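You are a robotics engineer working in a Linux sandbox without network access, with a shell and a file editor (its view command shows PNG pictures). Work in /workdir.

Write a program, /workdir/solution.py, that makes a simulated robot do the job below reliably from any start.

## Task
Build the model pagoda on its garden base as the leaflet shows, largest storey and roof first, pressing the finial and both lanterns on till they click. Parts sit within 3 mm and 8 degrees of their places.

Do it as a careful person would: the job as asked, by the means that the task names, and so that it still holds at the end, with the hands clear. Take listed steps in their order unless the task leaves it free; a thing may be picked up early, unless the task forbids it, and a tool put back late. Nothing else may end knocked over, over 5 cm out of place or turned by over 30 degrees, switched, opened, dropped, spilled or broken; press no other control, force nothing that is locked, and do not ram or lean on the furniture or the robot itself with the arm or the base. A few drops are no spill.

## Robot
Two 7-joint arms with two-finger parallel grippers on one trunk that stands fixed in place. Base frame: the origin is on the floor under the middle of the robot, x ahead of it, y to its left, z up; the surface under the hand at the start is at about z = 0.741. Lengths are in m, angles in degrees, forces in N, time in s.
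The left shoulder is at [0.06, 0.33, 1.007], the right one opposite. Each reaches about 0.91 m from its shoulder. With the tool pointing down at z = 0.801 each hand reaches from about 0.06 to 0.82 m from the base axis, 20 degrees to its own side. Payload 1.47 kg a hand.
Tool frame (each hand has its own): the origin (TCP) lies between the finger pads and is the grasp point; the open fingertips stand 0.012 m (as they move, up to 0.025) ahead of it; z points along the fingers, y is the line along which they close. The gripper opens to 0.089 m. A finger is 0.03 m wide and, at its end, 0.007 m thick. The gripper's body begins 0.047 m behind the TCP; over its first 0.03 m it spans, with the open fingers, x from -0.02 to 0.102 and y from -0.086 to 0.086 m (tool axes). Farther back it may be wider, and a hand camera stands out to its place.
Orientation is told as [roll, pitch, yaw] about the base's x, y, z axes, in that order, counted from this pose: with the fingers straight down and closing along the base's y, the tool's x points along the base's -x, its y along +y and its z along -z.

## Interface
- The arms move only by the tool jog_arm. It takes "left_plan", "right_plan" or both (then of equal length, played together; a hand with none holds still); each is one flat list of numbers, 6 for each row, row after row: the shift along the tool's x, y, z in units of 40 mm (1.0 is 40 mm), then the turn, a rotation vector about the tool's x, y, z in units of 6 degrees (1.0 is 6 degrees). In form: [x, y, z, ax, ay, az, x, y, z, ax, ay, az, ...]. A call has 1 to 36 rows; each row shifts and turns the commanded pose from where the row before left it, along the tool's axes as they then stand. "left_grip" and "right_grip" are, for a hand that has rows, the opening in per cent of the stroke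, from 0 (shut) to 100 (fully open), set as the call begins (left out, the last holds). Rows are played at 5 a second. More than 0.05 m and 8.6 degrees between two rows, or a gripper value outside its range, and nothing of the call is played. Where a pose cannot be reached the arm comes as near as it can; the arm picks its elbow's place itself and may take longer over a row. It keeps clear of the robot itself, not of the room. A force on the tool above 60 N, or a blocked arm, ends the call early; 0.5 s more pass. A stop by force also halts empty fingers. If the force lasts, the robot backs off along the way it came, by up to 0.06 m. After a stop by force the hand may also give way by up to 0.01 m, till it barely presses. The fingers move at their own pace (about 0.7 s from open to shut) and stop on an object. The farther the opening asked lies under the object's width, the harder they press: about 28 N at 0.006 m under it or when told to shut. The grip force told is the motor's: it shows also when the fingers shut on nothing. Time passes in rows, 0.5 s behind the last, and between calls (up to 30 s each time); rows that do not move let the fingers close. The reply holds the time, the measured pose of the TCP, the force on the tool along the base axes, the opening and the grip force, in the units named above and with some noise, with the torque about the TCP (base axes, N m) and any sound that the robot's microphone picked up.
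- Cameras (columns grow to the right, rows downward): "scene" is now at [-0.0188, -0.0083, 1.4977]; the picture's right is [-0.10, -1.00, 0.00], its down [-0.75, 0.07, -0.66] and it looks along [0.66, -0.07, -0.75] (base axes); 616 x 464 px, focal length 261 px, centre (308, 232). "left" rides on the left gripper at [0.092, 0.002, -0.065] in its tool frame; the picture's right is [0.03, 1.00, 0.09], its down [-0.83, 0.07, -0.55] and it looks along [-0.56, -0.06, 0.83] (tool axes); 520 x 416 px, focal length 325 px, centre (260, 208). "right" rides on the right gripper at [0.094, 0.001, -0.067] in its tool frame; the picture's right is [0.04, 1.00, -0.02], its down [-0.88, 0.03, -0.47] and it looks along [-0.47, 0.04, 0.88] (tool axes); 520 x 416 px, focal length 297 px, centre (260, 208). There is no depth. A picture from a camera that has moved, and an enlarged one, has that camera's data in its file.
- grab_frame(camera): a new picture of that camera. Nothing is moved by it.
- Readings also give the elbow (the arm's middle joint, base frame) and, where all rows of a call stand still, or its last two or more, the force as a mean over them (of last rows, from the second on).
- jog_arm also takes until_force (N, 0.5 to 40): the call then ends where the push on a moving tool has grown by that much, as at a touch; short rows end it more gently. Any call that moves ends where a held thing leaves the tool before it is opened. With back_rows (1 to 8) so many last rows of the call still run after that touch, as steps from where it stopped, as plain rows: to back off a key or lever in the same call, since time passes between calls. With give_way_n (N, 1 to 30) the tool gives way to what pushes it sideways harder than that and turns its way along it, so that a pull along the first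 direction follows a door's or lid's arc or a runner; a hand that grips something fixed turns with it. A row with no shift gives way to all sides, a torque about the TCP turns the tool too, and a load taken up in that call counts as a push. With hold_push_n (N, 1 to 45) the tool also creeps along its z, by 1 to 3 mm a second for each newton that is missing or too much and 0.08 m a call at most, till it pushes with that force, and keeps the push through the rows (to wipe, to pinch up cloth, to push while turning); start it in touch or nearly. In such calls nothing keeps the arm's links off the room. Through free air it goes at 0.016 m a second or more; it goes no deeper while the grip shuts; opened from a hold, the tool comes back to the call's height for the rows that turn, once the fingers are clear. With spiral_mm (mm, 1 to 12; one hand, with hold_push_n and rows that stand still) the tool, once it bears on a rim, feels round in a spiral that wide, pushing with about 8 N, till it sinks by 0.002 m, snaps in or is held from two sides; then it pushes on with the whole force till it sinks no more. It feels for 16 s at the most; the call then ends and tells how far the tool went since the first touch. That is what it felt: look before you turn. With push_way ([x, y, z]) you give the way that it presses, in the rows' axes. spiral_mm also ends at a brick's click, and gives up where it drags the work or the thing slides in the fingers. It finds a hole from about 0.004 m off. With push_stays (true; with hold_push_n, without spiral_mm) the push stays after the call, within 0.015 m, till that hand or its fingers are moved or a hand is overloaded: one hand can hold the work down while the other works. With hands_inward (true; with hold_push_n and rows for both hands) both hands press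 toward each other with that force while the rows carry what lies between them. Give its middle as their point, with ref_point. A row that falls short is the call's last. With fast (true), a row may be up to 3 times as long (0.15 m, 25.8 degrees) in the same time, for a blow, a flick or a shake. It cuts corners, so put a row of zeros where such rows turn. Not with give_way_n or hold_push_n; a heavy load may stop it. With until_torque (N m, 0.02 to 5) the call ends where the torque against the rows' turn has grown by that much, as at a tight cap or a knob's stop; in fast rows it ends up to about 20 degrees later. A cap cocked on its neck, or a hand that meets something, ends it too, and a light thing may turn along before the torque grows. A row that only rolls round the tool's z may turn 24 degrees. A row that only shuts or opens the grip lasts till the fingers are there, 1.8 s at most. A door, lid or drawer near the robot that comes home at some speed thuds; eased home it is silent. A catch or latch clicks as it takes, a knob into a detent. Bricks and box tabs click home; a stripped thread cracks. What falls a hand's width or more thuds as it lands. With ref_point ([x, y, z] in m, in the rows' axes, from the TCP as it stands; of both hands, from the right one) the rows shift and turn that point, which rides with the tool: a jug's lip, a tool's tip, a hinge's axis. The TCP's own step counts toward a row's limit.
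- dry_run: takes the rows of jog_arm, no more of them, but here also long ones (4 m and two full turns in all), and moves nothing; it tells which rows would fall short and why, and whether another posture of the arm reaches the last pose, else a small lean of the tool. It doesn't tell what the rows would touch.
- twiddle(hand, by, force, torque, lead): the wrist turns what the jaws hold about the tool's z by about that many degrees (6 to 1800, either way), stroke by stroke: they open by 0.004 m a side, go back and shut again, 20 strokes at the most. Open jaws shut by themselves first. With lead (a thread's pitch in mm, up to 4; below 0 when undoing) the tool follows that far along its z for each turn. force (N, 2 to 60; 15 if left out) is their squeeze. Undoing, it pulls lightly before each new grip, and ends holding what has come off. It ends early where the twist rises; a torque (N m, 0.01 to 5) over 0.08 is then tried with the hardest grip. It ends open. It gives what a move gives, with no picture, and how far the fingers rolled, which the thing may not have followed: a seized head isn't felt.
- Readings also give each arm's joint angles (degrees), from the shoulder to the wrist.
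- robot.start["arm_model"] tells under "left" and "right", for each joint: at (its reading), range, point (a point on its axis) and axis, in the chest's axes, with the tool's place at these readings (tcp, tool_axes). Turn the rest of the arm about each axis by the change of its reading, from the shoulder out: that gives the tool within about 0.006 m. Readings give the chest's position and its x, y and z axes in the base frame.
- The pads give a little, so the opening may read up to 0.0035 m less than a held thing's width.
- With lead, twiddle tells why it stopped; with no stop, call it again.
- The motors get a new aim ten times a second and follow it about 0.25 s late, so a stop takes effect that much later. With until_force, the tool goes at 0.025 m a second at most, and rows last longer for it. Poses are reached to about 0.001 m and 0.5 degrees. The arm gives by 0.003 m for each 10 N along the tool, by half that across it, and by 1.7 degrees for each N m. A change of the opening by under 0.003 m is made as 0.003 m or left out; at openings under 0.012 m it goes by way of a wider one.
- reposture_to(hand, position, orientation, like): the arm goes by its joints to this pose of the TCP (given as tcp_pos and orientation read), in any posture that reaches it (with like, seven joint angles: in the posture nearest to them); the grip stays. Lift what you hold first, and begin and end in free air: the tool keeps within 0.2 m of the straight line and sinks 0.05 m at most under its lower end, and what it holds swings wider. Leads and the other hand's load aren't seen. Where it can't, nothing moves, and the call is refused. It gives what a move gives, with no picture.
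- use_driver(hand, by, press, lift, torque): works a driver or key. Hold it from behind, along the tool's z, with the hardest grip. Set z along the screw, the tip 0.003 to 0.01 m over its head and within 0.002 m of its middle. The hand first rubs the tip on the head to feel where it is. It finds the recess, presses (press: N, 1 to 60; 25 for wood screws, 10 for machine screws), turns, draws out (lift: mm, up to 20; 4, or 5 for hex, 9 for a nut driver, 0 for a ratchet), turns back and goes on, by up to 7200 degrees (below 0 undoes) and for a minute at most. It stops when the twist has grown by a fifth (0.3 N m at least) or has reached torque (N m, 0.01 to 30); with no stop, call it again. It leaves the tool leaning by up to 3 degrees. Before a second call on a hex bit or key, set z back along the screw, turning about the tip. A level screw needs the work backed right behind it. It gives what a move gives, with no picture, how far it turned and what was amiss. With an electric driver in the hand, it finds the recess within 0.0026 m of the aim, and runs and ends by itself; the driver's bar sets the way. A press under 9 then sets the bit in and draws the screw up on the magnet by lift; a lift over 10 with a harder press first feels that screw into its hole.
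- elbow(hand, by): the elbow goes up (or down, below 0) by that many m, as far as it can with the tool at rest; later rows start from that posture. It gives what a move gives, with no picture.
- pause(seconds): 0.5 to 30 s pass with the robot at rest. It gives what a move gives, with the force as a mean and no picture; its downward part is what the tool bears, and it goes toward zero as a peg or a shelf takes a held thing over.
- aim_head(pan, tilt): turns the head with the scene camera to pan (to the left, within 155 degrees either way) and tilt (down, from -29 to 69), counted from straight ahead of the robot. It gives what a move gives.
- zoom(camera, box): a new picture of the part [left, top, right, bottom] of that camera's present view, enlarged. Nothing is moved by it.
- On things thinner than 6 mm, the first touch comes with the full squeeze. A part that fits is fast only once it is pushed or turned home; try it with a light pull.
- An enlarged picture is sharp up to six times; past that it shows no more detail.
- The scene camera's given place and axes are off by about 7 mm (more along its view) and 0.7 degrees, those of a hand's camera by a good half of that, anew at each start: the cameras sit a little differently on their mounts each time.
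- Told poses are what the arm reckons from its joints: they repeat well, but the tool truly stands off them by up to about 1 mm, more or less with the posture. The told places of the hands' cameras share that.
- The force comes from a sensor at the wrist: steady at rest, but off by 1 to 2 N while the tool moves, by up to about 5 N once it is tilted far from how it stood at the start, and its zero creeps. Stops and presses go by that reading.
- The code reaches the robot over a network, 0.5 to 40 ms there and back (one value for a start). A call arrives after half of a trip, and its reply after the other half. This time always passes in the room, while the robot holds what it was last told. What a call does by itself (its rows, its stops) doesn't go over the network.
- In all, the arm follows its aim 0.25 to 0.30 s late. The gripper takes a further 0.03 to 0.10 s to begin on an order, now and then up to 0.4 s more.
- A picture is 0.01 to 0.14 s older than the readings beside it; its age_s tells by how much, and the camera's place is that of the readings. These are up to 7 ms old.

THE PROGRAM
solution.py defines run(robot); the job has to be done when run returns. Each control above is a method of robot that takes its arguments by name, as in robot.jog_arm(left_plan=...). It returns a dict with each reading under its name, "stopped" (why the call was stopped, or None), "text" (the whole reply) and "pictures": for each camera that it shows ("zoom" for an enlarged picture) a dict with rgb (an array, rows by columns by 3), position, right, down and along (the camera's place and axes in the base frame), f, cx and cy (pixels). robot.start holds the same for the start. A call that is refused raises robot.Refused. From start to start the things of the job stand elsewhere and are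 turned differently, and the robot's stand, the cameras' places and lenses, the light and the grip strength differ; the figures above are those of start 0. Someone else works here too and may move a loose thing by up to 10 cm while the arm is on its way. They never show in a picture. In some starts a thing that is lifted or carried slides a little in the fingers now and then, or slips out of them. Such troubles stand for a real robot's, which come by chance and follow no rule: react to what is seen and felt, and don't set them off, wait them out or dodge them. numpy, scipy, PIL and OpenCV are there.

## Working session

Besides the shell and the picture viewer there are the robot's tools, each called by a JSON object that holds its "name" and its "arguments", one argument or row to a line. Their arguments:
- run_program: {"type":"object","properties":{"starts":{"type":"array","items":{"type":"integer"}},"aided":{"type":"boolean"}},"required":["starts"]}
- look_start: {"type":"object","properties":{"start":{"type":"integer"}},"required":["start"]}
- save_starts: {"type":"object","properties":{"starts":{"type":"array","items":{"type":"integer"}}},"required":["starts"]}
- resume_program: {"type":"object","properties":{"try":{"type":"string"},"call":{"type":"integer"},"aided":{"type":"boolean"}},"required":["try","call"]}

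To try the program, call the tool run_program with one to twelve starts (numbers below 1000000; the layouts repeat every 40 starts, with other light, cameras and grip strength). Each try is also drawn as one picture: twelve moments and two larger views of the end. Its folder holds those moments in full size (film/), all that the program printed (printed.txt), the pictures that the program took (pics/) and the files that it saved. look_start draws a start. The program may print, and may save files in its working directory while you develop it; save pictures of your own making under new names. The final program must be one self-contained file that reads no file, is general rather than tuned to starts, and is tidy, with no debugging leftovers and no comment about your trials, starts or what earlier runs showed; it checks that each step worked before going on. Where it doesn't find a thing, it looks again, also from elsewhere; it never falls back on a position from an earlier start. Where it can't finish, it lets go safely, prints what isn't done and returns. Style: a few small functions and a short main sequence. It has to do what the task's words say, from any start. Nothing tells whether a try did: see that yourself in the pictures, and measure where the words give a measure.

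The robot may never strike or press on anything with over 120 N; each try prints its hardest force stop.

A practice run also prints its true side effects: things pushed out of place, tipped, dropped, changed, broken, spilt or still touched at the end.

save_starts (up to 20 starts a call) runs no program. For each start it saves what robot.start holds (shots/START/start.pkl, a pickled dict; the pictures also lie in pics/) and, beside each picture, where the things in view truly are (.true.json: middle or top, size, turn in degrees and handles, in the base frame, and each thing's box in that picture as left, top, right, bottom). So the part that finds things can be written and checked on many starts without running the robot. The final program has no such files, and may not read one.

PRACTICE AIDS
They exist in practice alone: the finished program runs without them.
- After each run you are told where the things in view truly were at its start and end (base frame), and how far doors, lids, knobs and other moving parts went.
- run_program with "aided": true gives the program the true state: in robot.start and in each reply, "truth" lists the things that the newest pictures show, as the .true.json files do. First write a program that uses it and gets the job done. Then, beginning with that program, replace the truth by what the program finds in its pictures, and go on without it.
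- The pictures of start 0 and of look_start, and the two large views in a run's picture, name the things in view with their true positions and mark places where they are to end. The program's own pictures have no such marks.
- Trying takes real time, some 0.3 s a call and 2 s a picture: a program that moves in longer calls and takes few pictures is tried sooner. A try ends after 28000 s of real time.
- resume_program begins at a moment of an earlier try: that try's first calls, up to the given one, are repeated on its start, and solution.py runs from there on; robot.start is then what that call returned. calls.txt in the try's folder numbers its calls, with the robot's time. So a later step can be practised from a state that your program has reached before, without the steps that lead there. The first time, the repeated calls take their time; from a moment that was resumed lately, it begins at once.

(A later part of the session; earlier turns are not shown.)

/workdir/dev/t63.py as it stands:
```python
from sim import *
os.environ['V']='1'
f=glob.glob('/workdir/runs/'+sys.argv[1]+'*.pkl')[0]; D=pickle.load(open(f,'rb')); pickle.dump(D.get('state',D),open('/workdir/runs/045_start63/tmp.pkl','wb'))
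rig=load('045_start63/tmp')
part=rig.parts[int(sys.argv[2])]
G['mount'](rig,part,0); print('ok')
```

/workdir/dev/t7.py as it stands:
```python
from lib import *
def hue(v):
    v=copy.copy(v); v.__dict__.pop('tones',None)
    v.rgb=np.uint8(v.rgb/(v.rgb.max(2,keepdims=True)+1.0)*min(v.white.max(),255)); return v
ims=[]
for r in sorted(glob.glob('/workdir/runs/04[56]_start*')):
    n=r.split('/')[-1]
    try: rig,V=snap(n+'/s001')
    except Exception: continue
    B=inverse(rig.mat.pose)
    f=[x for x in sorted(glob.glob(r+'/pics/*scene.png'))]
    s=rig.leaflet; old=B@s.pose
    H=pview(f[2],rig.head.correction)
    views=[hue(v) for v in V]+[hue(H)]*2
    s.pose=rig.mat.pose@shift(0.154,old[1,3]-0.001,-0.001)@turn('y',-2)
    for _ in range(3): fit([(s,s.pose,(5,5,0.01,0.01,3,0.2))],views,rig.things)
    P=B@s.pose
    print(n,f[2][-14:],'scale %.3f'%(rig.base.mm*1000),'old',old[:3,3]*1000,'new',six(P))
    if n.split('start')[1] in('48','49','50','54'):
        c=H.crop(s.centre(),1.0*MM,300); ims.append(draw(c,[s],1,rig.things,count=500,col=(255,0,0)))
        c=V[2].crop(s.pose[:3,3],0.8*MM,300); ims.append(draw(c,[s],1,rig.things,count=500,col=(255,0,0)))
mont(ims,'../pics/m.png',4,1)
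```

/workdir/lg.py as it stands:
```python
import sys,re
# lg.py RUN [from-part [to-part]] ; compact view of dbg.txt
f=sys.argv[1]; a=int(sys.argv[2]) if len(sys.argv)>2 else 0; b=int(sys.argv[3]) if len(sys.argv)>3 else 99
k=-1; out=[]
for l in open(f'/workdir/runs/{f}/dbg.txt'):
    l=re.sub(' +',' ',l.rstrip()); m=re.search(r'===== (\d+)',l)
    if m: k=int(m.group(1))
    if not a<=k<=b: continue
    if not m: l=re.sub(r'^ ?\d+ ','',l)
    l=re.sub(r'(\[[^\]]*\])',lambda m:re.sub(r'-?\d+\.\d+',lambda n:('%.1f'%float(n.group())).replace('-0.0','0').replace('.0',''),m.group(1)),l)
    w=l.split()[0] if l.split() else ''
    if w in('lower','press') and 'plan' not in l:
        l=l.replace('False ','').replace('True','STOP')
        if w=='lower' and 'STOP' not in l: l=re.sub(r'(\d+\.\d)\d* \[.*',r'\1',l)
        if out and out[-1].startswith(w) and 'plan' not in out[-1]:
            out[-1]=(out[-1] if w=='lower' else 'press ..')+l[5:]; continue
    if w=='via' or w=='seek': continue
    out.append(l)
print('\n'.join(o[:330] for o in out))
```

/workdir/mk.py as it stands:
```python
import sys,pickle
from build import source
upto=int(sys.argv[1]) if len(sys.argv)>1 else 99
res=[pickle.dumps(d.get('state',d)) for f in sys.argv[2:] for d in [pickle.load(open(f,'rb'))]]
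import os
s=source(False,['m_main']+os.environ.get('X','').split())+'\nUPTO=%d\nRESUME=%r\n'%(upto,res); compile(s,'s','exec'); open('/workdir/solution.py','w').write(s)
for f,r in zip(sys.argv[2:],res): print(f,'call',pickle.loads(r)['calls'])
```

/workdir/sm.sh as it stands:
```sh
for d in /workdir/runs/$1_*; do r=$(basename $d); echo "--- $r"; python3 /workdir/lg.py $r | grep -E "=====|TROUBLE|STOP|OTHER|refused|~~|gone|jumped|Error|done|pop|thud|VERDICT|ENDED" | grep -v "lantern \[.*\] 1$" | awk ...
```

```bash
cd /workdir && mv dev/t7.py dev/t7b.py && echo "from lib import *" > dev/t7.py && cd dev && timeout 500 python3 t63.py 046_start43/state12 13 2>&1 | cut -c1-170 | tail -20; ls ../runs/046_start43/state*; cd .. && python3 mk.py && cp -r src bak/src_14
```

```text
   inspect pillar 0.500 <691.1 -289.6 755.3 y175.2 t0.5>
     plan pillar 0.718 [0.74 0.41] [0.45 0.57]
   move pillar right 0.718 tool <8.6 -0.0 254.0 y180.0 t140.0> to <615.1 131.8 768.8 y-144.2 t0.0>
     hover 0.500 <691.1 -289.6 755.3 y175.2 t0.5> <680.2 -288.6 1076.3 y-4.8 t139.5>
     down [0.00 0.00 0.00 -0.00 -0.00 0.00]
     gripped 4.929 4.929 0.2000 [0.50 0.60 -0.20]
     carried 30 0.000 [-8.73 0.22 11.10 -0.10 -3.44 0.34 1.57]
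     carried 7 0.000 [-0.78 0.00 1.45 -0.01 -0.93 0.02 0.33]
     lower False [0.00 0.00] 2.054 [0.50 0.60 -0.20]
ok
../runs/046_start43/state00.pkl
../runs/046_start43/state01.pkl
../runs/046_start43/state02.pkl
../runs/046_start43/state03.pkl
../runs/046_start43/state04.pkl
../runs/046_start43/state05.pkl
../runs/046_start43/state06.pkl
../runs/046_start43/state07.pkl
../runs/046_start43/state08.pkl
../runs/046_start43/state09.pkl
../runs/046_start43/state10.pkl
../runs/046_start43/state11.pkl
../runs/046_start43/state12.pkl
../runs/046_start43/state13.pkl
../runs/046_start43/state14.pkl
../runs/046_start43/state15.pkl
../runs/046_start43/state16.pkl
../runs/046_start43/state_end.pkl
../runs/046_start43/state_first.pkl
```

{"name": "run_program", "arguments": {
  "starts": [86,94,138,88]
}}

```text
start 86: the program ran to its end; ended at 1331 s after 1017 calls; force stops 0; side effects: none; picture: runs/047_start86/film.png
truly, at the start (base frame, m): pagoda storey middle [0.47, -0.32, 0.76], turned 144.0 degrees; pagoda roof middle [0.637, 0.148, 0.751], turned -11.0 degrees; pagoda storey middle [0.479, -0.243, 0.757], turned 173.0 degrees; pagoda roof middle [0.645, 0.023, 0.751], turned 2.0 degrees; pagoda storey middle [0.467, -0.477, 0.757], turned -114.0 degrees; pagoda roof middle [0.472, 0.093, 0.751], turned -21.0 degrees; pagoda storey middle [0.465, -0.404, 0.757], turned -97.0 degrees; pagoda roof middle [0.521, 0.211, 0.751], turned 9.0 degrees; pagoda storey middle [0.562, -0.225, 0.757], turned 152.0 degrees; pagoda roof middle [0.667, 0.255, 0.751], turned -2.0 degrees; heart pillar middle [0.62, -0.528, 0.878], turned -59.0 degrees; spire block middle [0.55, -0.352, 0.746], turned 84.0 degrees; ringed spire middle [0.556, -0.433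, 0.76], turned 135.0 degrees; stone stair middle [0.53, -0.496, 0.747], turned 118.0 degrees; spire finial middle [0.441, -0.519, 0.753], turned -44.0 degrees; stone lantern middle [0.609, -0.365, 0.76], turned -39.0 degrees
truly, at the end (base frame, m): pagoda roof middle [0.611, -0.121, 0.811], turned -4.0 degrees; pagoda roof middle [0.611, -0.121, 0.85], turned -4.0 degrees; pagoda roof middle [0.611, -0.121, 0.889], turned -94.0 degrees; pagoda storey middle [0.611, -0.121, 0.907], turned -94.0 degrees; pagoda roof middle [0.611, -0.121, 0.927], turned -4.0 degrees; pagoda storey middle [0.611, -0.121, 0.945], turned -94.0 degrees; pagoda roof middle [0.611, -0.121, 0.966], turned -4.0 degrees; spire block middle [0.611, -0.122, 0.974], turned 85.0 degrees; ringed spire middle [0.61, -0.121, 1.0], turned 165.0 degrees; spire finial middle [0.611, -0.121, 1.034], turned 38.0 degrees; stone lantern middle [0.529, -0.065, 0.774], turned -1.0 degrees; cells drawer middle [0.514, -0.82, 1.135], slid to 0.0 (shut 0.0, open 0.095); washers drawer middle [0.514, -0.82, 1.076], slid to 0.0 (shut 0.0, open 0.095)
truly, parts that move: wind-up radio crank turns from 0 (shut) to 360 (open) degrees: -0 at the start, -0 to -0 on the way, -0 at the end; cells drawer slides from 0 (shut) to 95 (open) mm: 0 at the start, 0 to 0 on the way, 0 at the end; washers drawer slides from 0 (shut) to 95 (open) mm: 0 at the start, 0 to 0 on the way, 0 at the end

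start 94: the program ran to its end; ended at 1806 s after 1325 calls; force stops 0; side effects: none; picture: runs/047_start94/film.png
truly, at the start (base frame, m): pagoda storey middle [0.57, -0.292, 0.776], turned -86.0 degrees; pagoda roof middle [0.703, 0.151, 0.767], turned 79.0 degrees; pagoda storey middle [0.567, -0.215, 0.773], turned 44.0 degrees; pagoda roof middle [0.674, 0.034, 0.767], turned 81.0 degrees; pagoda storey middle [0.555, -0.454, 0.773], turned -86.0 degrees; pagoda roof middle [0.595, 0.211, 0.767], turned -180.0 degrees; pagoda storey middle [0.562, -0.375, 0.773], turned 77.0 degrees; pagoda roof middle [0.549, 0.091, 0.767], turned -37.0 degrees; pagoda storey middle [0.636, -0.247, 0.773], turned -116.0 degrees; pagoda roof middle [0.684, 0.268, 0.767], turned -78.0 degrees; heart pillar middle [0.687, -0.469, 0.888], turned -82.0 degrees; spire block middle [0.652, -0.294, 0.763], turned -164.0 degrees; ringed spire middle [0.675, -0.213, 0.776], turned -174.0 degrees; stone stair middle [0.539, -0.136, 0.764], turned 107.0 degrees; stone lantern middle [0.693, -0.329, 0.775], turned -96.0 degrees; stone lantern middle [0.752, -0.48, 0.759], turned 13.0 degrees
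truly, at the end (base frame, m): pagoda roof middle [0.677, -0.107, 0.861], turned 87.0 degrees; pagoda roof middle [0.678, -0.107, 0.898], turned 177.0 degrees; pagoda storey middle [0.678, -0.107, 0.915], turned 87.0 degrees; pagoda roof middle [0.678, -0.107, 0.935], turned -93.0 degrees; pagoda storey middle [0.678, -0.107, 0.952], turned -93.0 degrees; pagoda roof middle [0.678, -0.107, 0.971], turned -93.0 degrees; spire block middle [0.678, -0.107, 0.979], turned 177.0 degrees; ringed spire middle [0.678, -0.107, 1.003], turned -176.0 degrees; spire finial middle [0.678, -0.106, 1.037], turned -103.0 degrees
truly, parts that move: wind-up radio crank turns from 0 (shut) to 360 (open) degrees: -0 at the start, -0 to -0 on the way, -0 at the end; left pencil drawer slides from 0 (shut) to 300 (open) mm: 0 at the start, 0 to 0 on the way, 0 at the end; right pencil drawer slides from 0 (shut) to 300 (open) mm: 0 at the start, 0 to 0 on the way, 0 at the end; calculator zero button slides from 0 (shut) to 2 (open) mm: -0 at the start, -0 to -0 on the way, -0 at the end; calculator minus button slides from 0 (shut) to 2 (open) mm: -0 at the start, -0 to -0 on the way, -0 at the end; calculator plus button slides from 0 (shut) to 2 (open) mm: -0 at the start, -0 to -0 on the way, -0 at the end; calculator equals button slides from 0 (shut) to 2 (open) mm: -0 at the start, -0 to -0 on the way, -0 at the end; wind-up radio mode switch slides from 0 (shut) to 16 (open) mm: 0 at the start, 0 to 0 on the way, 0 at the end

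start 138: the program ran to its end; ended at 1843 s after 1389 calls; force stops 0; side effects: none; picture: runs/047_start138/film.png
truly, at the start (base frame, m): pagoda storey middle [0.541, -0.128, 0.764], turned 42.0 degrees; pagoda roof middle [0.646, 0.357, 0.755], turned -165.0 degrees; pagoda storey middle [0.621, -0.359, 0.758], turned 43.0 degrees; pagoda roof middle [0.521, 0.299, 0.755], turned 4.0 degrees; pagoda storey middle [0.546, -0.057, 0.761], turned 173.0 degrees; pagoda roof middle [0.516, 0.424, 0.755], turned 169.0 degrees; pagoda storey middle [0.575, -0.184, 0.761], turned 65.0 degrees; pagoda roof middle [0.666, 0.246, 0.755], turned -75.0 degrees; pagoda storey middle [0.602, -0.058, 0.761], turned -86.0 degrees; pagoda roof middle [0.656, 0.499, 0.755], turned -10.0 degrees; heart pillar middle [0.712, -0.271, 0.88], turned -54.0 degrees; spire block middle [0.635, -0.099, 0.75], turned -173.0 degrees; ringed spire middle [0.525, -0.231, 0.764], turned 46.0 degrees; stone stair middle [0.689, -0.151, 0.751], turned -152.0 degrees; spire finial middle [0.719, -0.242, 0.751], turned -34.0 degrees; stone lantern middle [0.697, -0.107, 0.763], turned -113.0 degrees
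truly, at the end (base frame, m): pagoda roof middle [0.647, 0.096, 0.814], turned -175.0 degrees; pagoda roof middle [0.648, 0.096, 0.852], turned 5.0 degrees; pagoda roof middle [0.649, 0.096, 0.89], turned -175.0 degrees; pagoda roof middle [0.648, 0.097, 0.928], turned -85.0 degrees; pagoda storey middle [0.648, 0.097, 0.946], turned -85.0 degrees; pagoda roof middle [0.648, 0.097, 0.967], turned 5.0 degrees; spire block middle [0.648, 0.096, 0.974], turned -175.0 degrees; ringed spire middle [0.648, 0.097, 1.0], turned 84.0 degrees; spire finial middle [0.648, 0.096, 1.034], turned -170.0 degrees; stone lantern middle [0.56, 0.138, 0.777], turned -82.0 degrees; spares drawer middle [0.657, -0.61, 1.021], slid to 0.0 (shut 0.0, open 0.095)
truly, parts that move: washers drawer slides from 0 (shut) to 95 (open) mm: 0 at the start, 0 to 0 on the way, 0 at the end; cells drawer slides from 0 (shut) to 95 (open) mm: 0 at the start, 0 to 0 on the way, 0 at the end; right pencil drawer slides from 0 (shut) to 300 (open) mm: 0 at the start, 0 to 0 on the way, 0 at the end; calculator plus button slides from 0 (shut) to 2 (open) mm: -0 at the start, -0 to -0 on the way, -0 at the end; calculator equals button slides from 0 (shut) to 2 (open) mm: -0 at the start, -0 to -0 on the way, -0 at the end; left pencil drawer slides from 0 (shut) to 300 (open) mm: 0 at the start, 0 to 0 on the way, 0 at the end; wind-up radio crank turns from 0 (shut) to 360 (open) degrees: -0 at the start, -0 to -0 on the way, -0 at the end; calculator clear button slides from 0 (shut) to 2 (open) mm: -0 at the start, -0 to -0 on the way, -0 at the end

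start 88: the program ran to its end; ended at 1400 s after 1077 calls; force stops 0; side effects: none; picture: runs/047_start88/film.png
truly, at the start (base frame, m): pagoda storey middle [0.512, -0.244, 0.772], turned -20.0 degrees; pagoda roof middle [0.677, 0.216, 0.763], turned 98.0 degrees; pagoda storey middle [0.498, -0.393, 0.768], turned 159.0 degrees; pagoda roof middle [0.55, 0.297, 0.763], turned -36.0 degrees; pagoda storey middle [0.547, -0.152, 0.768], turned 164.0 degrees; pagoda roof middle [0.687, 0.086, 0.763], turned 103.0 degrees; pagoda storey middle [0.527, -0.308, 0.768], turned -8.0 degrees; pagoda roof middle [0.553, 0.138, 0.763], turned 77.0 degrees; pagoda storey middle [0.599, -0.166, 0.768], turned -134.0 degrees; pagoda roof middle [0.7, 0.332, 0.763], turned -163.0 degrees; heart pillar middle [0.657, -0.436, 0.884], turned -19.0 degrees; spire block middle [0.591, -0.221, 0.758], turned 18.0 degrees; ringed spire middle [0.668, -0.153, 0.772], turned 31.0 degrees; stone stair middle [0.619, -0.439, 0.759], turned 116.0 degrees; spire finial middle [0.688, -0.461, 0.759], turned -115.0 degrees; stone lantern middle [0.658, -0.256, 0.771], turned -159.0 degrees
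truly, at the end (base frame, m): pagoda storey middle [0.652, -0.046, 0.797], turned -4.0 degrees; pagoda roof middle [0.652, -0.046, 0.82], turned 86.0 degrees; pagoda roof middle [0.653, -0.046, 0.857], turned -4.0 degrees; pagoda roof middle [0.654, -0.046, 0.895], turned 86.0 degrees; pagoda storey middle [0.654, -0.046, 0.912], turned -4.0 degrees; pagoda roof middle [0.654, -0.046, 0.932], turned -4.0 degrees; heart pillar middle [0.587, -0.056, 0.771], turned 32.0 degrees; spire block middle [0.591, -0.221, 0.758], turned 18.0 degrees; ringed spire middle [0.688, -0.139, 0.76], turned 140.0 degrees; stone stair middle [0.605, -0.041, 0.769], turned -95.0 degrees; stone lantern middle [0.574, 0.009, 0.785], turned -130.0 degrees; stone lantern middle [0.567, -0.087, 0.785], turned -180.0 degrees
truly, parts that move: washers drawer slides from 0 (shut) to 95 (open) mm: 0 at the start, 0 to 0 on the way, 0 at the end; cells drawer slides from 0 (shut) to 95 (open) mm: 0 at the start, 0 to 0 on the way, 0 at the end; spares drawer slides from 0 (shut) to 95 (open) mm: 0 at the start, 0 to 0 on the way, 0 at the end; top desk drawer slides from 0 (shut) to 364 (open) mm: 0 at the start, 0 to 0 on the way, 0 at the end
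```

```bash
cd /workdir; N=12 W=170 sh sm.sh 047; cat runs/047_start88/printed.txt; grep -a -h "carried" runs/047_*/dbg.txt | python3 -c "
import sys,re,numpy as np
R=[[float(x) for x in re.findall(r'-?[\d.]+',l)] for l in sys.stdin]; R=np.array(R)
d=np.abs(R[:,3:]).max(1); print(len(R),'err pct',np.percentile(R[:,2],[50,90,99,100]),'joint dev',np.percentile(d,[25,50,75,90,99,100]),'rows',np.percentile(R[:,1],[50,90,100]))"
```

```text
--- 047_start138
[0 left lantern] lower STOP [-0.4 -0.1] 4.895 [-0.8 -0.4 -0.4] STOP [-0.3 1.6] 6.395 [-0.4 -0.2 0.5] STOP [-0.3 -0.8] 5.599 [-0.4 -0.4 -0.1] [0.2 0] 1.6
[2 stair call] TROUBLE the right arm was stopped while carrying the stair: stopped in row 14 (right hand): the held thing left the tool; the commanded pose is now the mea
lower STOP [-0.2 0] 3.170 [-0.7 -0.4 1] STOP [0.3 -0.2] 3.270 [-0.8 -0.5 0.4] STOP [-0.1 -0.1] 3.265 [-0.5 -0.6 0.9] STOP [-0.4 0.1] 3.266 [-0.4 -0.6 0.9]
lower STOP [-0.7 -0.9] 4.251 [-0.9 -0.3 0] STOP [0.6 -0.5] 6.031 [-0.6 -0.4 -0.4] STOP [0.6 0.7] 4.687 [-1.1 -0.4 -0.5] STOP [-0.7 0.6] 4.210 [-0.3 -0.5 -0.5] STOP [-0.7 
lower STOP [-0.9 -0.4] 12.120 [-1.2 -0.2 0] STOP [1.5 -0.4] 13.520 [-1 -0.2 0.1] STOP [1.3 1.4] 13.520 [-1.4 -0.2 0] STOP [0.1 1.2] 13.220 [-1 0 0.4] STOP [-0.9 2] 11.820
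TROUBLE the stair does not go in
lower STOP [0.1 -0.5] 4.116 [-0.8 -0.4 -0.4] STOP [0.5 -0.5] 6.678 [-1.8 -0.3 -0.8] STOP [0.4 1.1] 4.282 [-1 -0.2 0.1] [0.3 -0.5] 1.0
[3 storey 1] jumped [0.2 0.6]
[8 roof 3] jumped [0.3 0.6]
[9 storey 4] TROUBLE the left arm was stopped while carrying the storey 4: stopped in row 4 (left hand): the held thing left the tool; the commanded pose is now the measu
lower STOP [-0.7 -1.1] 6.694 [-1.2 -0.3 -0.6] [0.2 -0.1] -0.2
[16 finial call] done 1842.900 calls 1389 built 17
--- 047_start86
[3 storey 1] OTHER POSTURE [50.7 -2.5 -0.7 140.1 -56.6 79.3 79.3] [1.4 1.6 0 140.1 -0.2 38.3 37.8] [25.1 1.9 -23.8 139.9 1.2 38.5 36.5]
[5 storey 2] OTHER POSTURE [32.7 -4.3 0.4 147.6 -11 48 5.9] [63 0.4 -5 137.6 -58.1 77.9 79] [42.1 0.5 16 137.5 -58.3 78.3 79.2]
[16 finial call] OTHER POSTURE [19.7 13.5 0.5 81.4 1.2 75.2 -4.3] [-39.9 -1.4 1.4 146.5 35.8 33.9 -102.1] [-17.9 -1.3 -20.9 146.4 35.5 34 -102.2]
done 1330.500 calls 1017 built 17
--- 047_start88
[13 pillar call] !! 872 jog_arm [[heard thud]] stopped in row 12 (right hand): the held thing left the tool; the commanded pose is now the measured one
TROUBLE the right arm was stopped while carrying the pillar: stopped in row 12 (right hand): the held thing left the tool; the commanded pose is now the measured one
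TROUBLE the pillar is not to be found
jumped [0.1 0.3]
      5 TROUBLE there is no room to grip the pillar
ENDED there is no room to grip the pillar
done 1399.900 calls 1077 built 13
--- 047_start94
[1 right lantern] TROUBLE the fingers do not hold the right lantern as they should
TROUBLE the right lantern is not to be seen between the fingers
lower STOP [0.4 0.1] 5.126 [-0.1 -1.3 -0.3] STOP [0.4 0.1] 4.491 [-0.4 -0.7 -0.5] STOP [-0.8 -0.1] 5.685 [-0.5 -0.9 0] [1 -0.2] 1.3
[2 stair call] lower STOP [0.2 -0.6] 4.082 [-0.7 -0.4 -0.3] STOP [0.8 0.2] 5.553 [-1.4 -0.5 -0.8] [0.7 0.6] 1.1
[6 roof 2] lower STOP [-0.3 -1.2] 3.887 [-0.5 0.2 -0.6] [-0.2 0.2] 0.3
[10 roof 4] !! 884 jog_arm [[heard thud]] stopped in row 6 (right hand): the held thing left the tool; the commanded pose is now the measured one
TROUBLE the right arm was stopped while carrying the roof 4: stopped in row 6 (right hand): the held thing left the tool; the commanded pose is now the measured one
[16 finial call] done 1806.200 calls 1325 built 17
175 err pct [0.735   1.2322  1.79468 2.43   ] joint dev [ 0.435  2.42   7.23  13.97  33.482 52.98 ] rows [ 9.  21.6 31. ]
```

View /workdir/runs/047_start88/film.png

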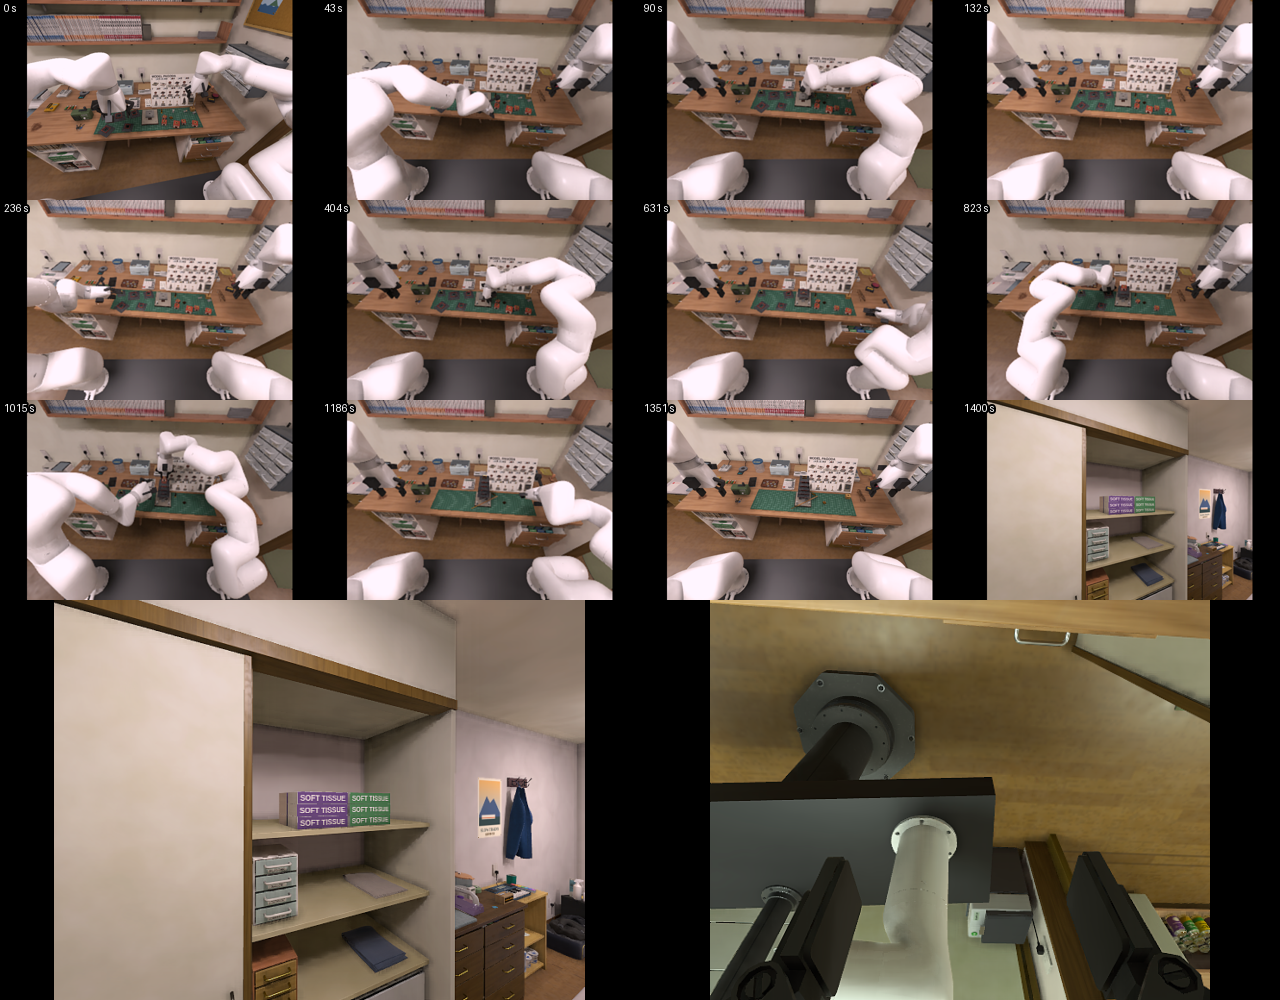

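```bash
cd /workdir && python3 lg.py 047_start88 13 | cut -c1-190 | head -70; ls runs/047_start88/*pillar*.pkl runs/047_start88/*survey*.pkl
```

```text
1754 ===== 13 pillar call 845 t 1081.400
inspect pillar 0.509 <656.7 -435.6 751.6 y-48.1 t0.2>
plan pillar 0.497 [inf 0.4] [0.5 0.5]
move pillar right 0.497 tool <-3.7 -2.1 251.4 y30.0 t150.0> to <651.9 -45.3 765.3 y-4.5 t0.0>
hover 0.481 <656.4 -435.7 751.8 y-48.1 t0.2> <653.6 -435.0 1066.4 y-18.1 t150.2>
down [1.3 0.1 0.8 -1.7 -0.6 -0.8]
gripped 4.810 4.800 23.5000 [0.6 -0.5 -0.4]
carried 9 1.758 [-1.9 0.4 1.9 -0.6 -0.1 0.3 0]
!! 872 jog_arm [[heard thud]] stopped in row 12 (right hand): the held thing left the tool; the commanded pose is now the measured one
mishap the right arm was stopped while carrying the pillar: stopped in row 12 (right hand): the held thing left the tool; the commanded pose is now the measured one 0.000 <619.2 -148.6 986.6
TROUBLE the right arm was stopped while carrying the pillar: stopped in row 12 (right hand): the held thing left the tool; the commanded pose is now the measured one
survey [pillar] missing [pillar]
survey [pillar] missing [pillar]
survey [pillar] missing [pillar]
TROUBLE the pillar is not to be found
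survey [pillar] missing []
jumped [0.1 0.3]
inspect pillar 0.308 <724.4 -473.1 723.9 y176.2 t83.5>
base 0.401 [0.2 0 0 0 0 0]
presence scene left lantern 0.482
presence scene right lantern 0.468
presence scene stair 0.458
presence scene roof 5 0.350
plan pillar inf [inf inf] [0.5 0.5]
trial inf room -11.657 9.718
rescue [inf]
TROUBLE there is no room to grip the pillar
inspect pillar 0.296 <725.6 -469.0 724.8 y176.8 t84.5>
base 0.400 [0 0 0 0 0 -0.1]
presence scene left lantern 0.469
presence scene right lantern 0.467
presence scene stair 0.454
presence scene roof 5 0.334
plan pillar inf [inf inf] [0.5 0.5]
trial inf room -13.563 9.628
rescue [inf]
TROUBLE there is no room to grip the pillar
inspect pillar 0.265 <724.4 -465.7 722.9 y177.2 t84.1>
base 0.400 [0 0 0 0 0 0]
presence scene left lantern 0.478
presence scene right lantern 0.463
presence scene stair 0.457
presence scene roof 5 0.340
plan pillar inf [inf inf] [0.5 0.5]
trial inf room -15.153 9.646
rescue [inf]
TROUBLE there is no room to grip the pillar
inspect pillar 0.325 <725.5 -470.7 738.7 y175.9 t87.8>
base 0.400 [0.2 0 0 0 0 -0.1]
presence scene left lantern 0.476
presence scene right lantern 0.467
presence scene stair 0.452
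presence scene roof 5 0.325
plan pillar inf [inf inf] [0.5 0.5]
trial inf room -7.595 9.931
rescue [inf]
TROUBLE there is no room to grip the pillar
inspect pillar 0.281 <724.8 -472.3 746.2 y175.5 t89.8>
base 0.403 [0.2 0 0 0 0 -0.1]
presence scene left lantern 0.485
presence scene right lantern 0.462
presence scene stair 0.450
presence scene roof 5 0.323
plan pillar inf [inf inf] [0.5 0.5]
trial inf room -4.702 9.635
rescue [inf]
TROUBLE there is no room to grip the pillar
ENDED there is no room to grip the pillar
done 1399.900 calls 1077 built 13
runs/047_start88/s001_survey_finial.pkl
runs/047_start88/s073_inspect_pillar.pkl
runs/047_start88/s074_hover_pillar.pkl
runs/047_start88/s075_survey_finial.pkl
runs/047_start88/s076_survey_finial.pkl
runs/047_start88/s077_survey_finial.pkl
runs/047_start88/s078_survey_finial.pkl
runs/047_start88/s079_inspect_pillar.pkl
runs/047_start88/s084_inspect_pillar.pkl
runs/047_start88/s089_inspect_pillar.pkl
runs/047_start88/s094_inspect_pillar.pkl
runs/047_start88/s099_inspect_pillar.pkl
```

```bash
cd /workdir/dev && cat show.py && K=1 C=2 python3 show.py 047_start88/s075
```

```text
from lib import *
import os
ims=[]; k=float(os.environ.get('K',1))
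for f in sys.argv[1:]:
    n=os.path.basename(glob.glob('/workdir/runs/'+f+'*.pkl')[0])[:-4].split('_')[-1]
    rig,V=snap(f); T=[p for p in rig.parts if p.name.replace(' ','')==n or p in rig.built or os.environ.get('ALL')]
    ims+=[draw(v,[rig.base]+T,k,rig.things,count=300) for v in V]
mont(ims,'../pics/m.png',int(os.environ.get('C',2)),1)
```

View /workdir/pics/m.png

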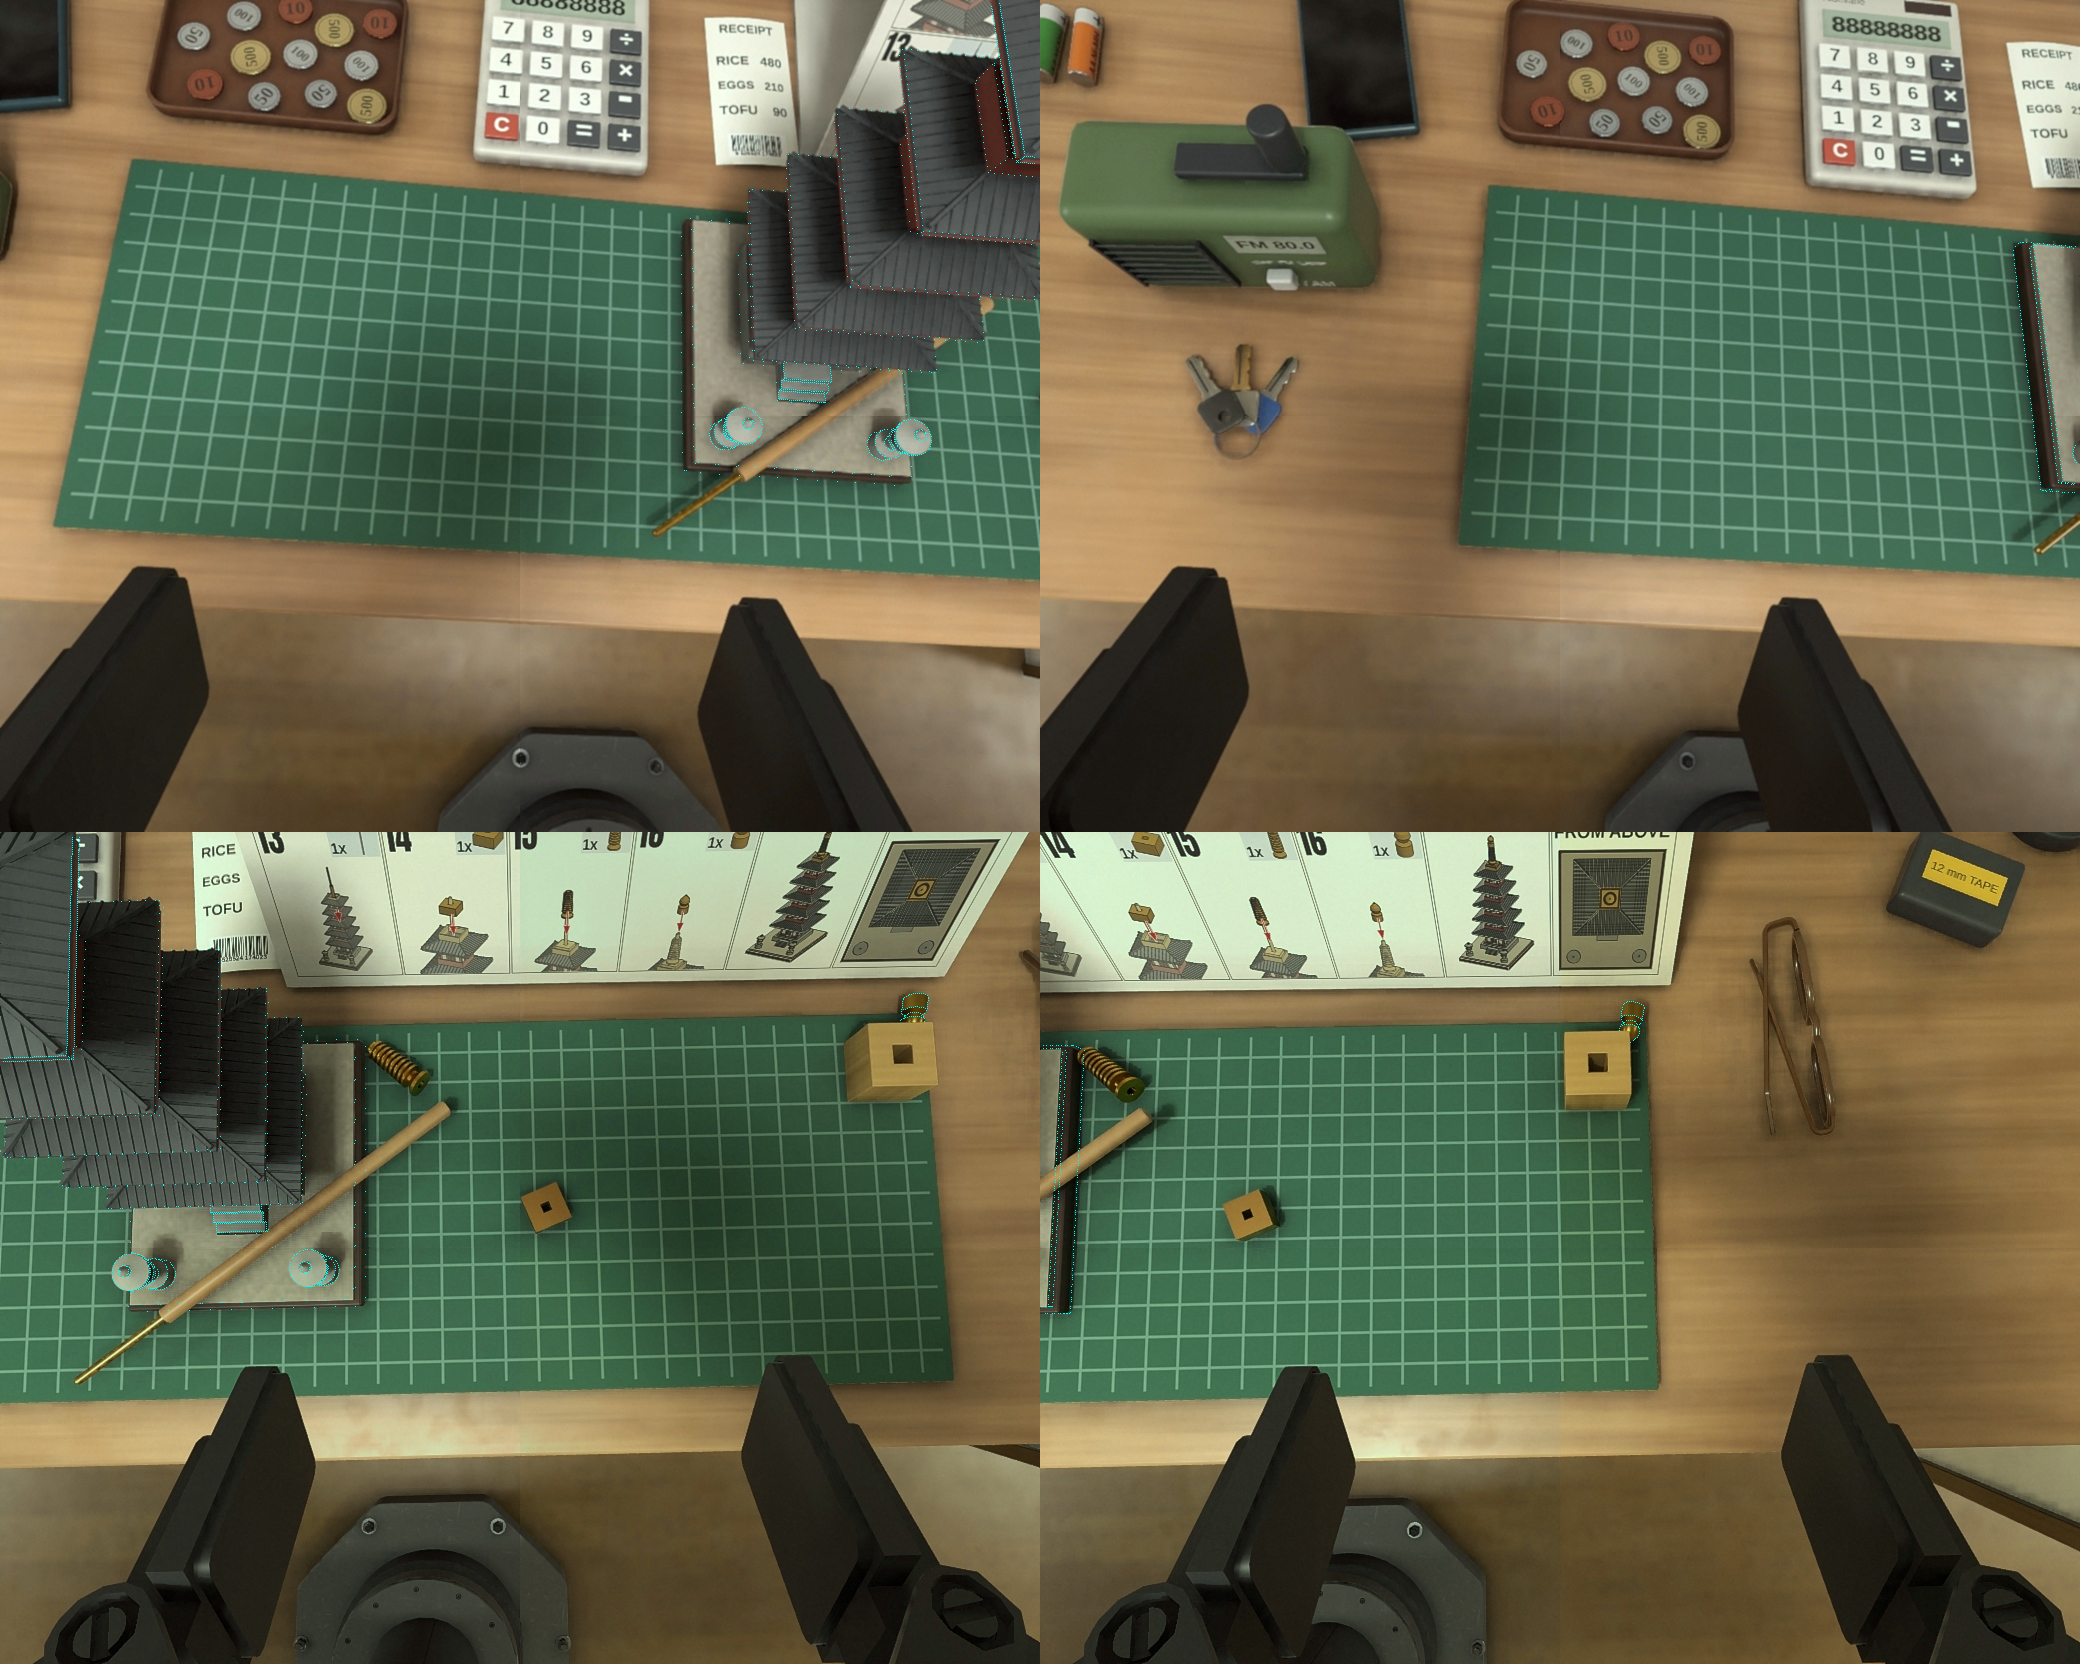

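```bash
cd /workdir && grep -a -c "survey \[pillar\]" runs/*/dbg.txt | grep -v ":0"; for r in $(grep -a -l "survey \[pillar\]" runs/*/dbg.txt); do ls $(dirname $r)/*survey*.pkl | tr '\n' ' '; echo; done; cat dev/t3.py; python3 -c "
import cv2; print(cv2.__version__, hasattr(cv2,'createLineSegmentDetector'))"; cat dev/m_main.py | head -120
```

```text
runs/031_start18/dbg.txt:10
runs/033_start22/dbg.txt:5
runs/036_start33/dbg.txt:1
runs/036_start34/dbg.txt:2
runs/037_start22/dbg.txt:3
runs/039_start18/dbg.txt:1
runs/039_start31/dbg.txt:1
runs/045_start42/dbg.txt:1
runs/045_start55/dbg.txt:1
runs/045_start63/dbg.txt:1
runs/046_start51/dbg.txt:18
runs/046_start87/dbg.txt:1
runs/047_start88/dbg.txt:4
runs/031_start18/s001_survey_finial.pkl runs/031_start18/s017_survey_finial.pkl runs/031_start18/s018_survey_finial.pkl runs/031_start18/s019_survey_finial.pkl runs/031_start18/s022_survey_finial.pkl runs/031_start18/s023_survey_finial.pkl runs/031_start18/s024_survey_finial.pkl runs/031_start18/s031_survey_finial.pkl runs/031_start18/s032_survey_finial.pkl runs/031_start18/s033_survey_finial.pkl runs/031_start18/s042_survey_finial.pkl runs/031_start18/s043_survey_finial.pkl runs/031_start18/s044_survey_finial.pkl 
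runs/033_start22/s001_survey_finial.pkl runs/033_start22/s002_survey_finial.pkl runs/033_start22/s003_survey_finial.pkl runs/033_start22/s078_survey_finial.pkl runs/033_start22/s085_survey_finial.pkl runs/033_start22/s086_survey_finial.pkl runs/033_start22/s087_survey_finial.pkl runs/033_start22/s122_survey_finial.pkl 
runs/036_start33/s001_survey_finial.pkl runs/036_start33/s224_survey_finial.pkl 
runs/036_start34/s001_survey_finial.pkl runs/036_start34/s092_survey_finial.pkl runs/036_start34/s094_survey_finial.pkl 
runs/037_start22/s001_survey_finial.pkl runs/037_start22/s003_survey_finial.pkl runs/037_start22/s004_survey_finial.pkl runs/037_start22/s005_survey_finial.pkl 
runs/039_start18/s001_survey_finial.pkl runs/039_start18/s017_survey_finial.pkl runs/039_start18/s024_survey_finial.pkl runs/039_start18/s046_survey_finial.pkl runs/039_start18/s047_survey_finial.pkl runs/039_start18/s048_survey_finial.pkl runs/039_start18/s049_survey_finial.pkl runs/039_start18/s050_survey_finial.pkl runs/039_start18/s051_survey_finial.pkl runs/039_start18/s052_survey_finial.pkl runs/039_start18/s053_survey_finial.pkl runs/039_start18/s054_survey_finial.pkl runs/039_start18/s055_survey_finial.pkl runs/039_start18/s056_survey_finial.pkl runs/039_start18/s057_survey_finial.pkl runs/039_start18/s058_survey_finial.pkl runs/039_start18/s059_survey_finial.pkl runs/039_start18/s060_survey_finial.pkl runs/039_start18/s061_survey_finial.pkl runs/039_start18/s062_survey_finial.pkl runs/039_start18/s063_survey_finial.pkl 
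runs/039_start31/s001_survey_finial.pkl runs/039_start31/s002_survey_finial.pkl runs/039_start31/s126_survey_finial.pkl runs/039_start31/s130_survey_finial.pkl runs/039_start31/s146_survey_finial.pkl runs/039_start31/s147_survey_finial.pkl runs/039_start31/s148_survey_finial.pkl runs/039_start31/s149_survey_finial.pkl runs/039_start31/s150_survey_finial.pkl runs/039_start31/s151_survey_finial.pkl runs/039_start31/s152_survey_finial.pkl runs/039_start31/s153_survey_finial.pkl runs/039_start31/s154_survey_finial.pkl 
runs/045_start42/s001_survey_finial.pkl runs/045_start42/s076_survey_finial.pkl 
runs/045_start55/s001_survey_finial.pkl runs/045_start55/s074_survey_finial.pkl runs/045_start55/s087_survey_finial.pkl 
runs/045_start63/s001_survey_finial.pkl runs/045_start63/s074_survey_finial.pkl 
runs/046_start51/s001_survey_finial.pkl runs/046_start51/s075_survey_finial.pkl runs/046_start51/s076_survey_finial.pkl runs/046_start51/s077_survey_finial.pkl runs/046_start51/s078_survey_finial.pkl runs/046_start51/s079_survey_finial.pkl runs/046_start51/s080_survey_finial.pkl runs/046_start51/s081_survey_finial.pkl runs/046_start51/s082_survey_finial.pkl runs/046_start51/s083_survey_finial.pkl runs/046_start51/s084_survey_finial.pkl runs/046_start51/s085_survey_finial.pkl runs/046_start51/s086_survey_finial.pkl runs/046_start51/s087_survey_finial.pkl runs/046_start51/s088_survey_finial.pkl runs/046_start51/s089_survey_finial.pkl runs/046_start51/s090_survey_finial.pkl runs/046_start51/s091_survey_finial.pkl runs/046_start51/s092_survey_finial.pkl 
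runs/046_start87/s001_survey_finial.pkl runs/046_start87/s002_survey_finial.pkl runs/046_start87/s003_survey_finial.pkl 
runs/047_start88/s001_survey_finial.pkl runs/047_start88/s075_survey_finial.pkl runs/047_start88/s076_survey_finial.pkl runs/047_start88/s077_survey_finial.pkl runs/047_start88/s078_survey_finial.pkl 
from lib import *
from lib import _fmt
import lib
def again(run,snaps,ks,thorough):
    rig,V=snap(run+'/'+snaps[-1]); 
    for s in snaps[:-1]: V=snap(run+'/'+s)[1]+V
    W=[rig.parts[k] for k in ks]
    for p in W: p.pose=None
    t=time.time(); search(rig,W,V,thorough); print(run,[(p.name,None if p.pose is None else (np.round(p.centre()*1000),_fmt(p.pose))) for p in W],time.time()-t)
f=lambda r:[s.split('/')[-1][:4] for s in sorted(glob.glob(f'/workdir/runs/{r}/*survey*.pkl'))]
again('045_start63',f('045_start63')[-1:],[13],False)
again('045_start42',f('045_start42')[-1:],[13],False)
again('045_start55',f('045_start55')[-1:],[13],False)
again('045_start47',['s073','s074'],[12],True)
print(f('045_start61'))
4.12.0 True
_call=Rig.call
def _counted(self,control,**a):
    _N[1]+=1
    q0=self.readings.get(a.get('hand','')+'_joint angles')
    r=_call(self,control,**a)
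    if control=='reposture_to':
        if not _MOVES: _MOVES.append(open('moves.txt','w'))
        print(_N[1],a['hand'],repr([q0,np.round(a['like'],1).tolist(),r[a['hand']+'_joint angles'],r[a['hand']+'_contact_force']]),r['text'][:0],file=_MOVES[0],flush=True)
    s=[(k,r[k]) for k in r if 'sound' in k or 'heard' in k]
    if s or (r.get('stopped') and 'as much as' not in r['stopped']): DBG('   !!',_N[1],control,s,r.get('stopped'))
    moved=[]; T=r.get('truth') or []
    for t in (T['things'] if isinstance(T,dict) and 'things' in T else T):
        p=np.array(t['centre'],float)*1000; L=_TRUE.setdefault(t['name'],[])
        if any(a.load is not None and np.linalg.norm(a.load.centre()*1000-p)<25 for a in self.arms):
            L[:]=[q for q in L if np.linalg.norm(q-p)>20]; continue
        k=min(range(len(L)),key=lambda k:np.linalg.norm(L[k]-p),default=None)
        if k is None or np.linalg.norm(L[k]-p)>20: L.append(p)
        elif np.abs(L[k]-p).max()>1.5: moved.append('%s %s'%(t['name'],np.round(p-L[k]))); L[k]=p
    if moved: DBG('   ~~',_N[1],control,*moved[:4],len(moved))
    return r
_TRUE={}; _MOVES=[]
Rig.call=_counted
class _Stop(Exception): pass
_mount=mount
def mount(rig,part,mishaps):
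    k=rig.parts.index(part)
    if not mishaps: SAVE('state%02d'%k,STATE(rig)); DBG('=====',k,part.name,'call',_N[1],'t',rig.readings['t'])
    if k>=UPTO: raise _Stop
    return _mount(rig,part,mishaps)
def VERDICT(rig):
    T=rig.call('grab_frame',camera='scene').get('truth') or []; SAVE('endtruth',T)
    poses=[p.pose for p in rig.parts]; out={}
    for p,pl in places(rig).items():
        p.pose=replace(pl,guide=None).pose(); key=p.name.replace('left ','').replace('right ','').rstrip(' 12345')
        for t in T:
            if key in t['name'] and np.linalg.norm(t['centre']-p.centre())<0.015:
                out[rig.parts.index(p)]=np.r_[(t['centre']-p.centre())*1000,t.get('tilt',0),0 if p.shape.period==ROUND else wrap(t['yaw']-bearing(rig.base.pose[:3,0]),90)]
    for p,q in zip(rig.parts,poses): p.pose=q
    if out:
        A=np.array(list(out.values())); d=np.median(A,0)*(1,1,1,0,1); A-=d
        DBG('VERDICT',d,'worst',np.abs(A).max(0),'unseen',[k for k in range(17) if k not in out and k not in (5,7,9,11,13)])
def run(robot):
    import traceback
    _OUT[0]=open('dbg.txt','w'); SNAPPING[0]=True; rig=None
    try:
        if RESUME and robot.start.get('t',1)>0: rig=RESTORE(robot,min(map(_pickle.loads,RESUME),key=lambda S:sum(np.abs(np.subtract(S['readings'][k],robot.start[k])).sum() for k in ('left_joint angles','right_joint angles','t') if k in robot.start)))
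        else: rig=Rig(robot); twice_if_needed(get_ready,rig); twice_if_needed(survey,rig,rig.parts[0]); SAVE('state_first',STATE(rig)); clear_site(rig)
        build(rig)
    except _Stop: pass
    except Exception: DBG(traceback.format_exc()[-900:] if not isinstance(__import__('sys').exc_info()[1],Trouble) else 'ENDED %s'%__import__('sys').exc_info()[1])
    for arm in rig.arms:
        with contextlib.suppress(Trouble): arm.retire()
    try: SAVE('state_end',STATE(rig)); VERDICT(rig)
    except Exception: DBG(traceback.format_exc()[-500:])
    rig.call('aim_head',pan=150,tilt=0); DBG('done',rig.readings['t'],'calls',_N[1],'built',len(rig.built))
```

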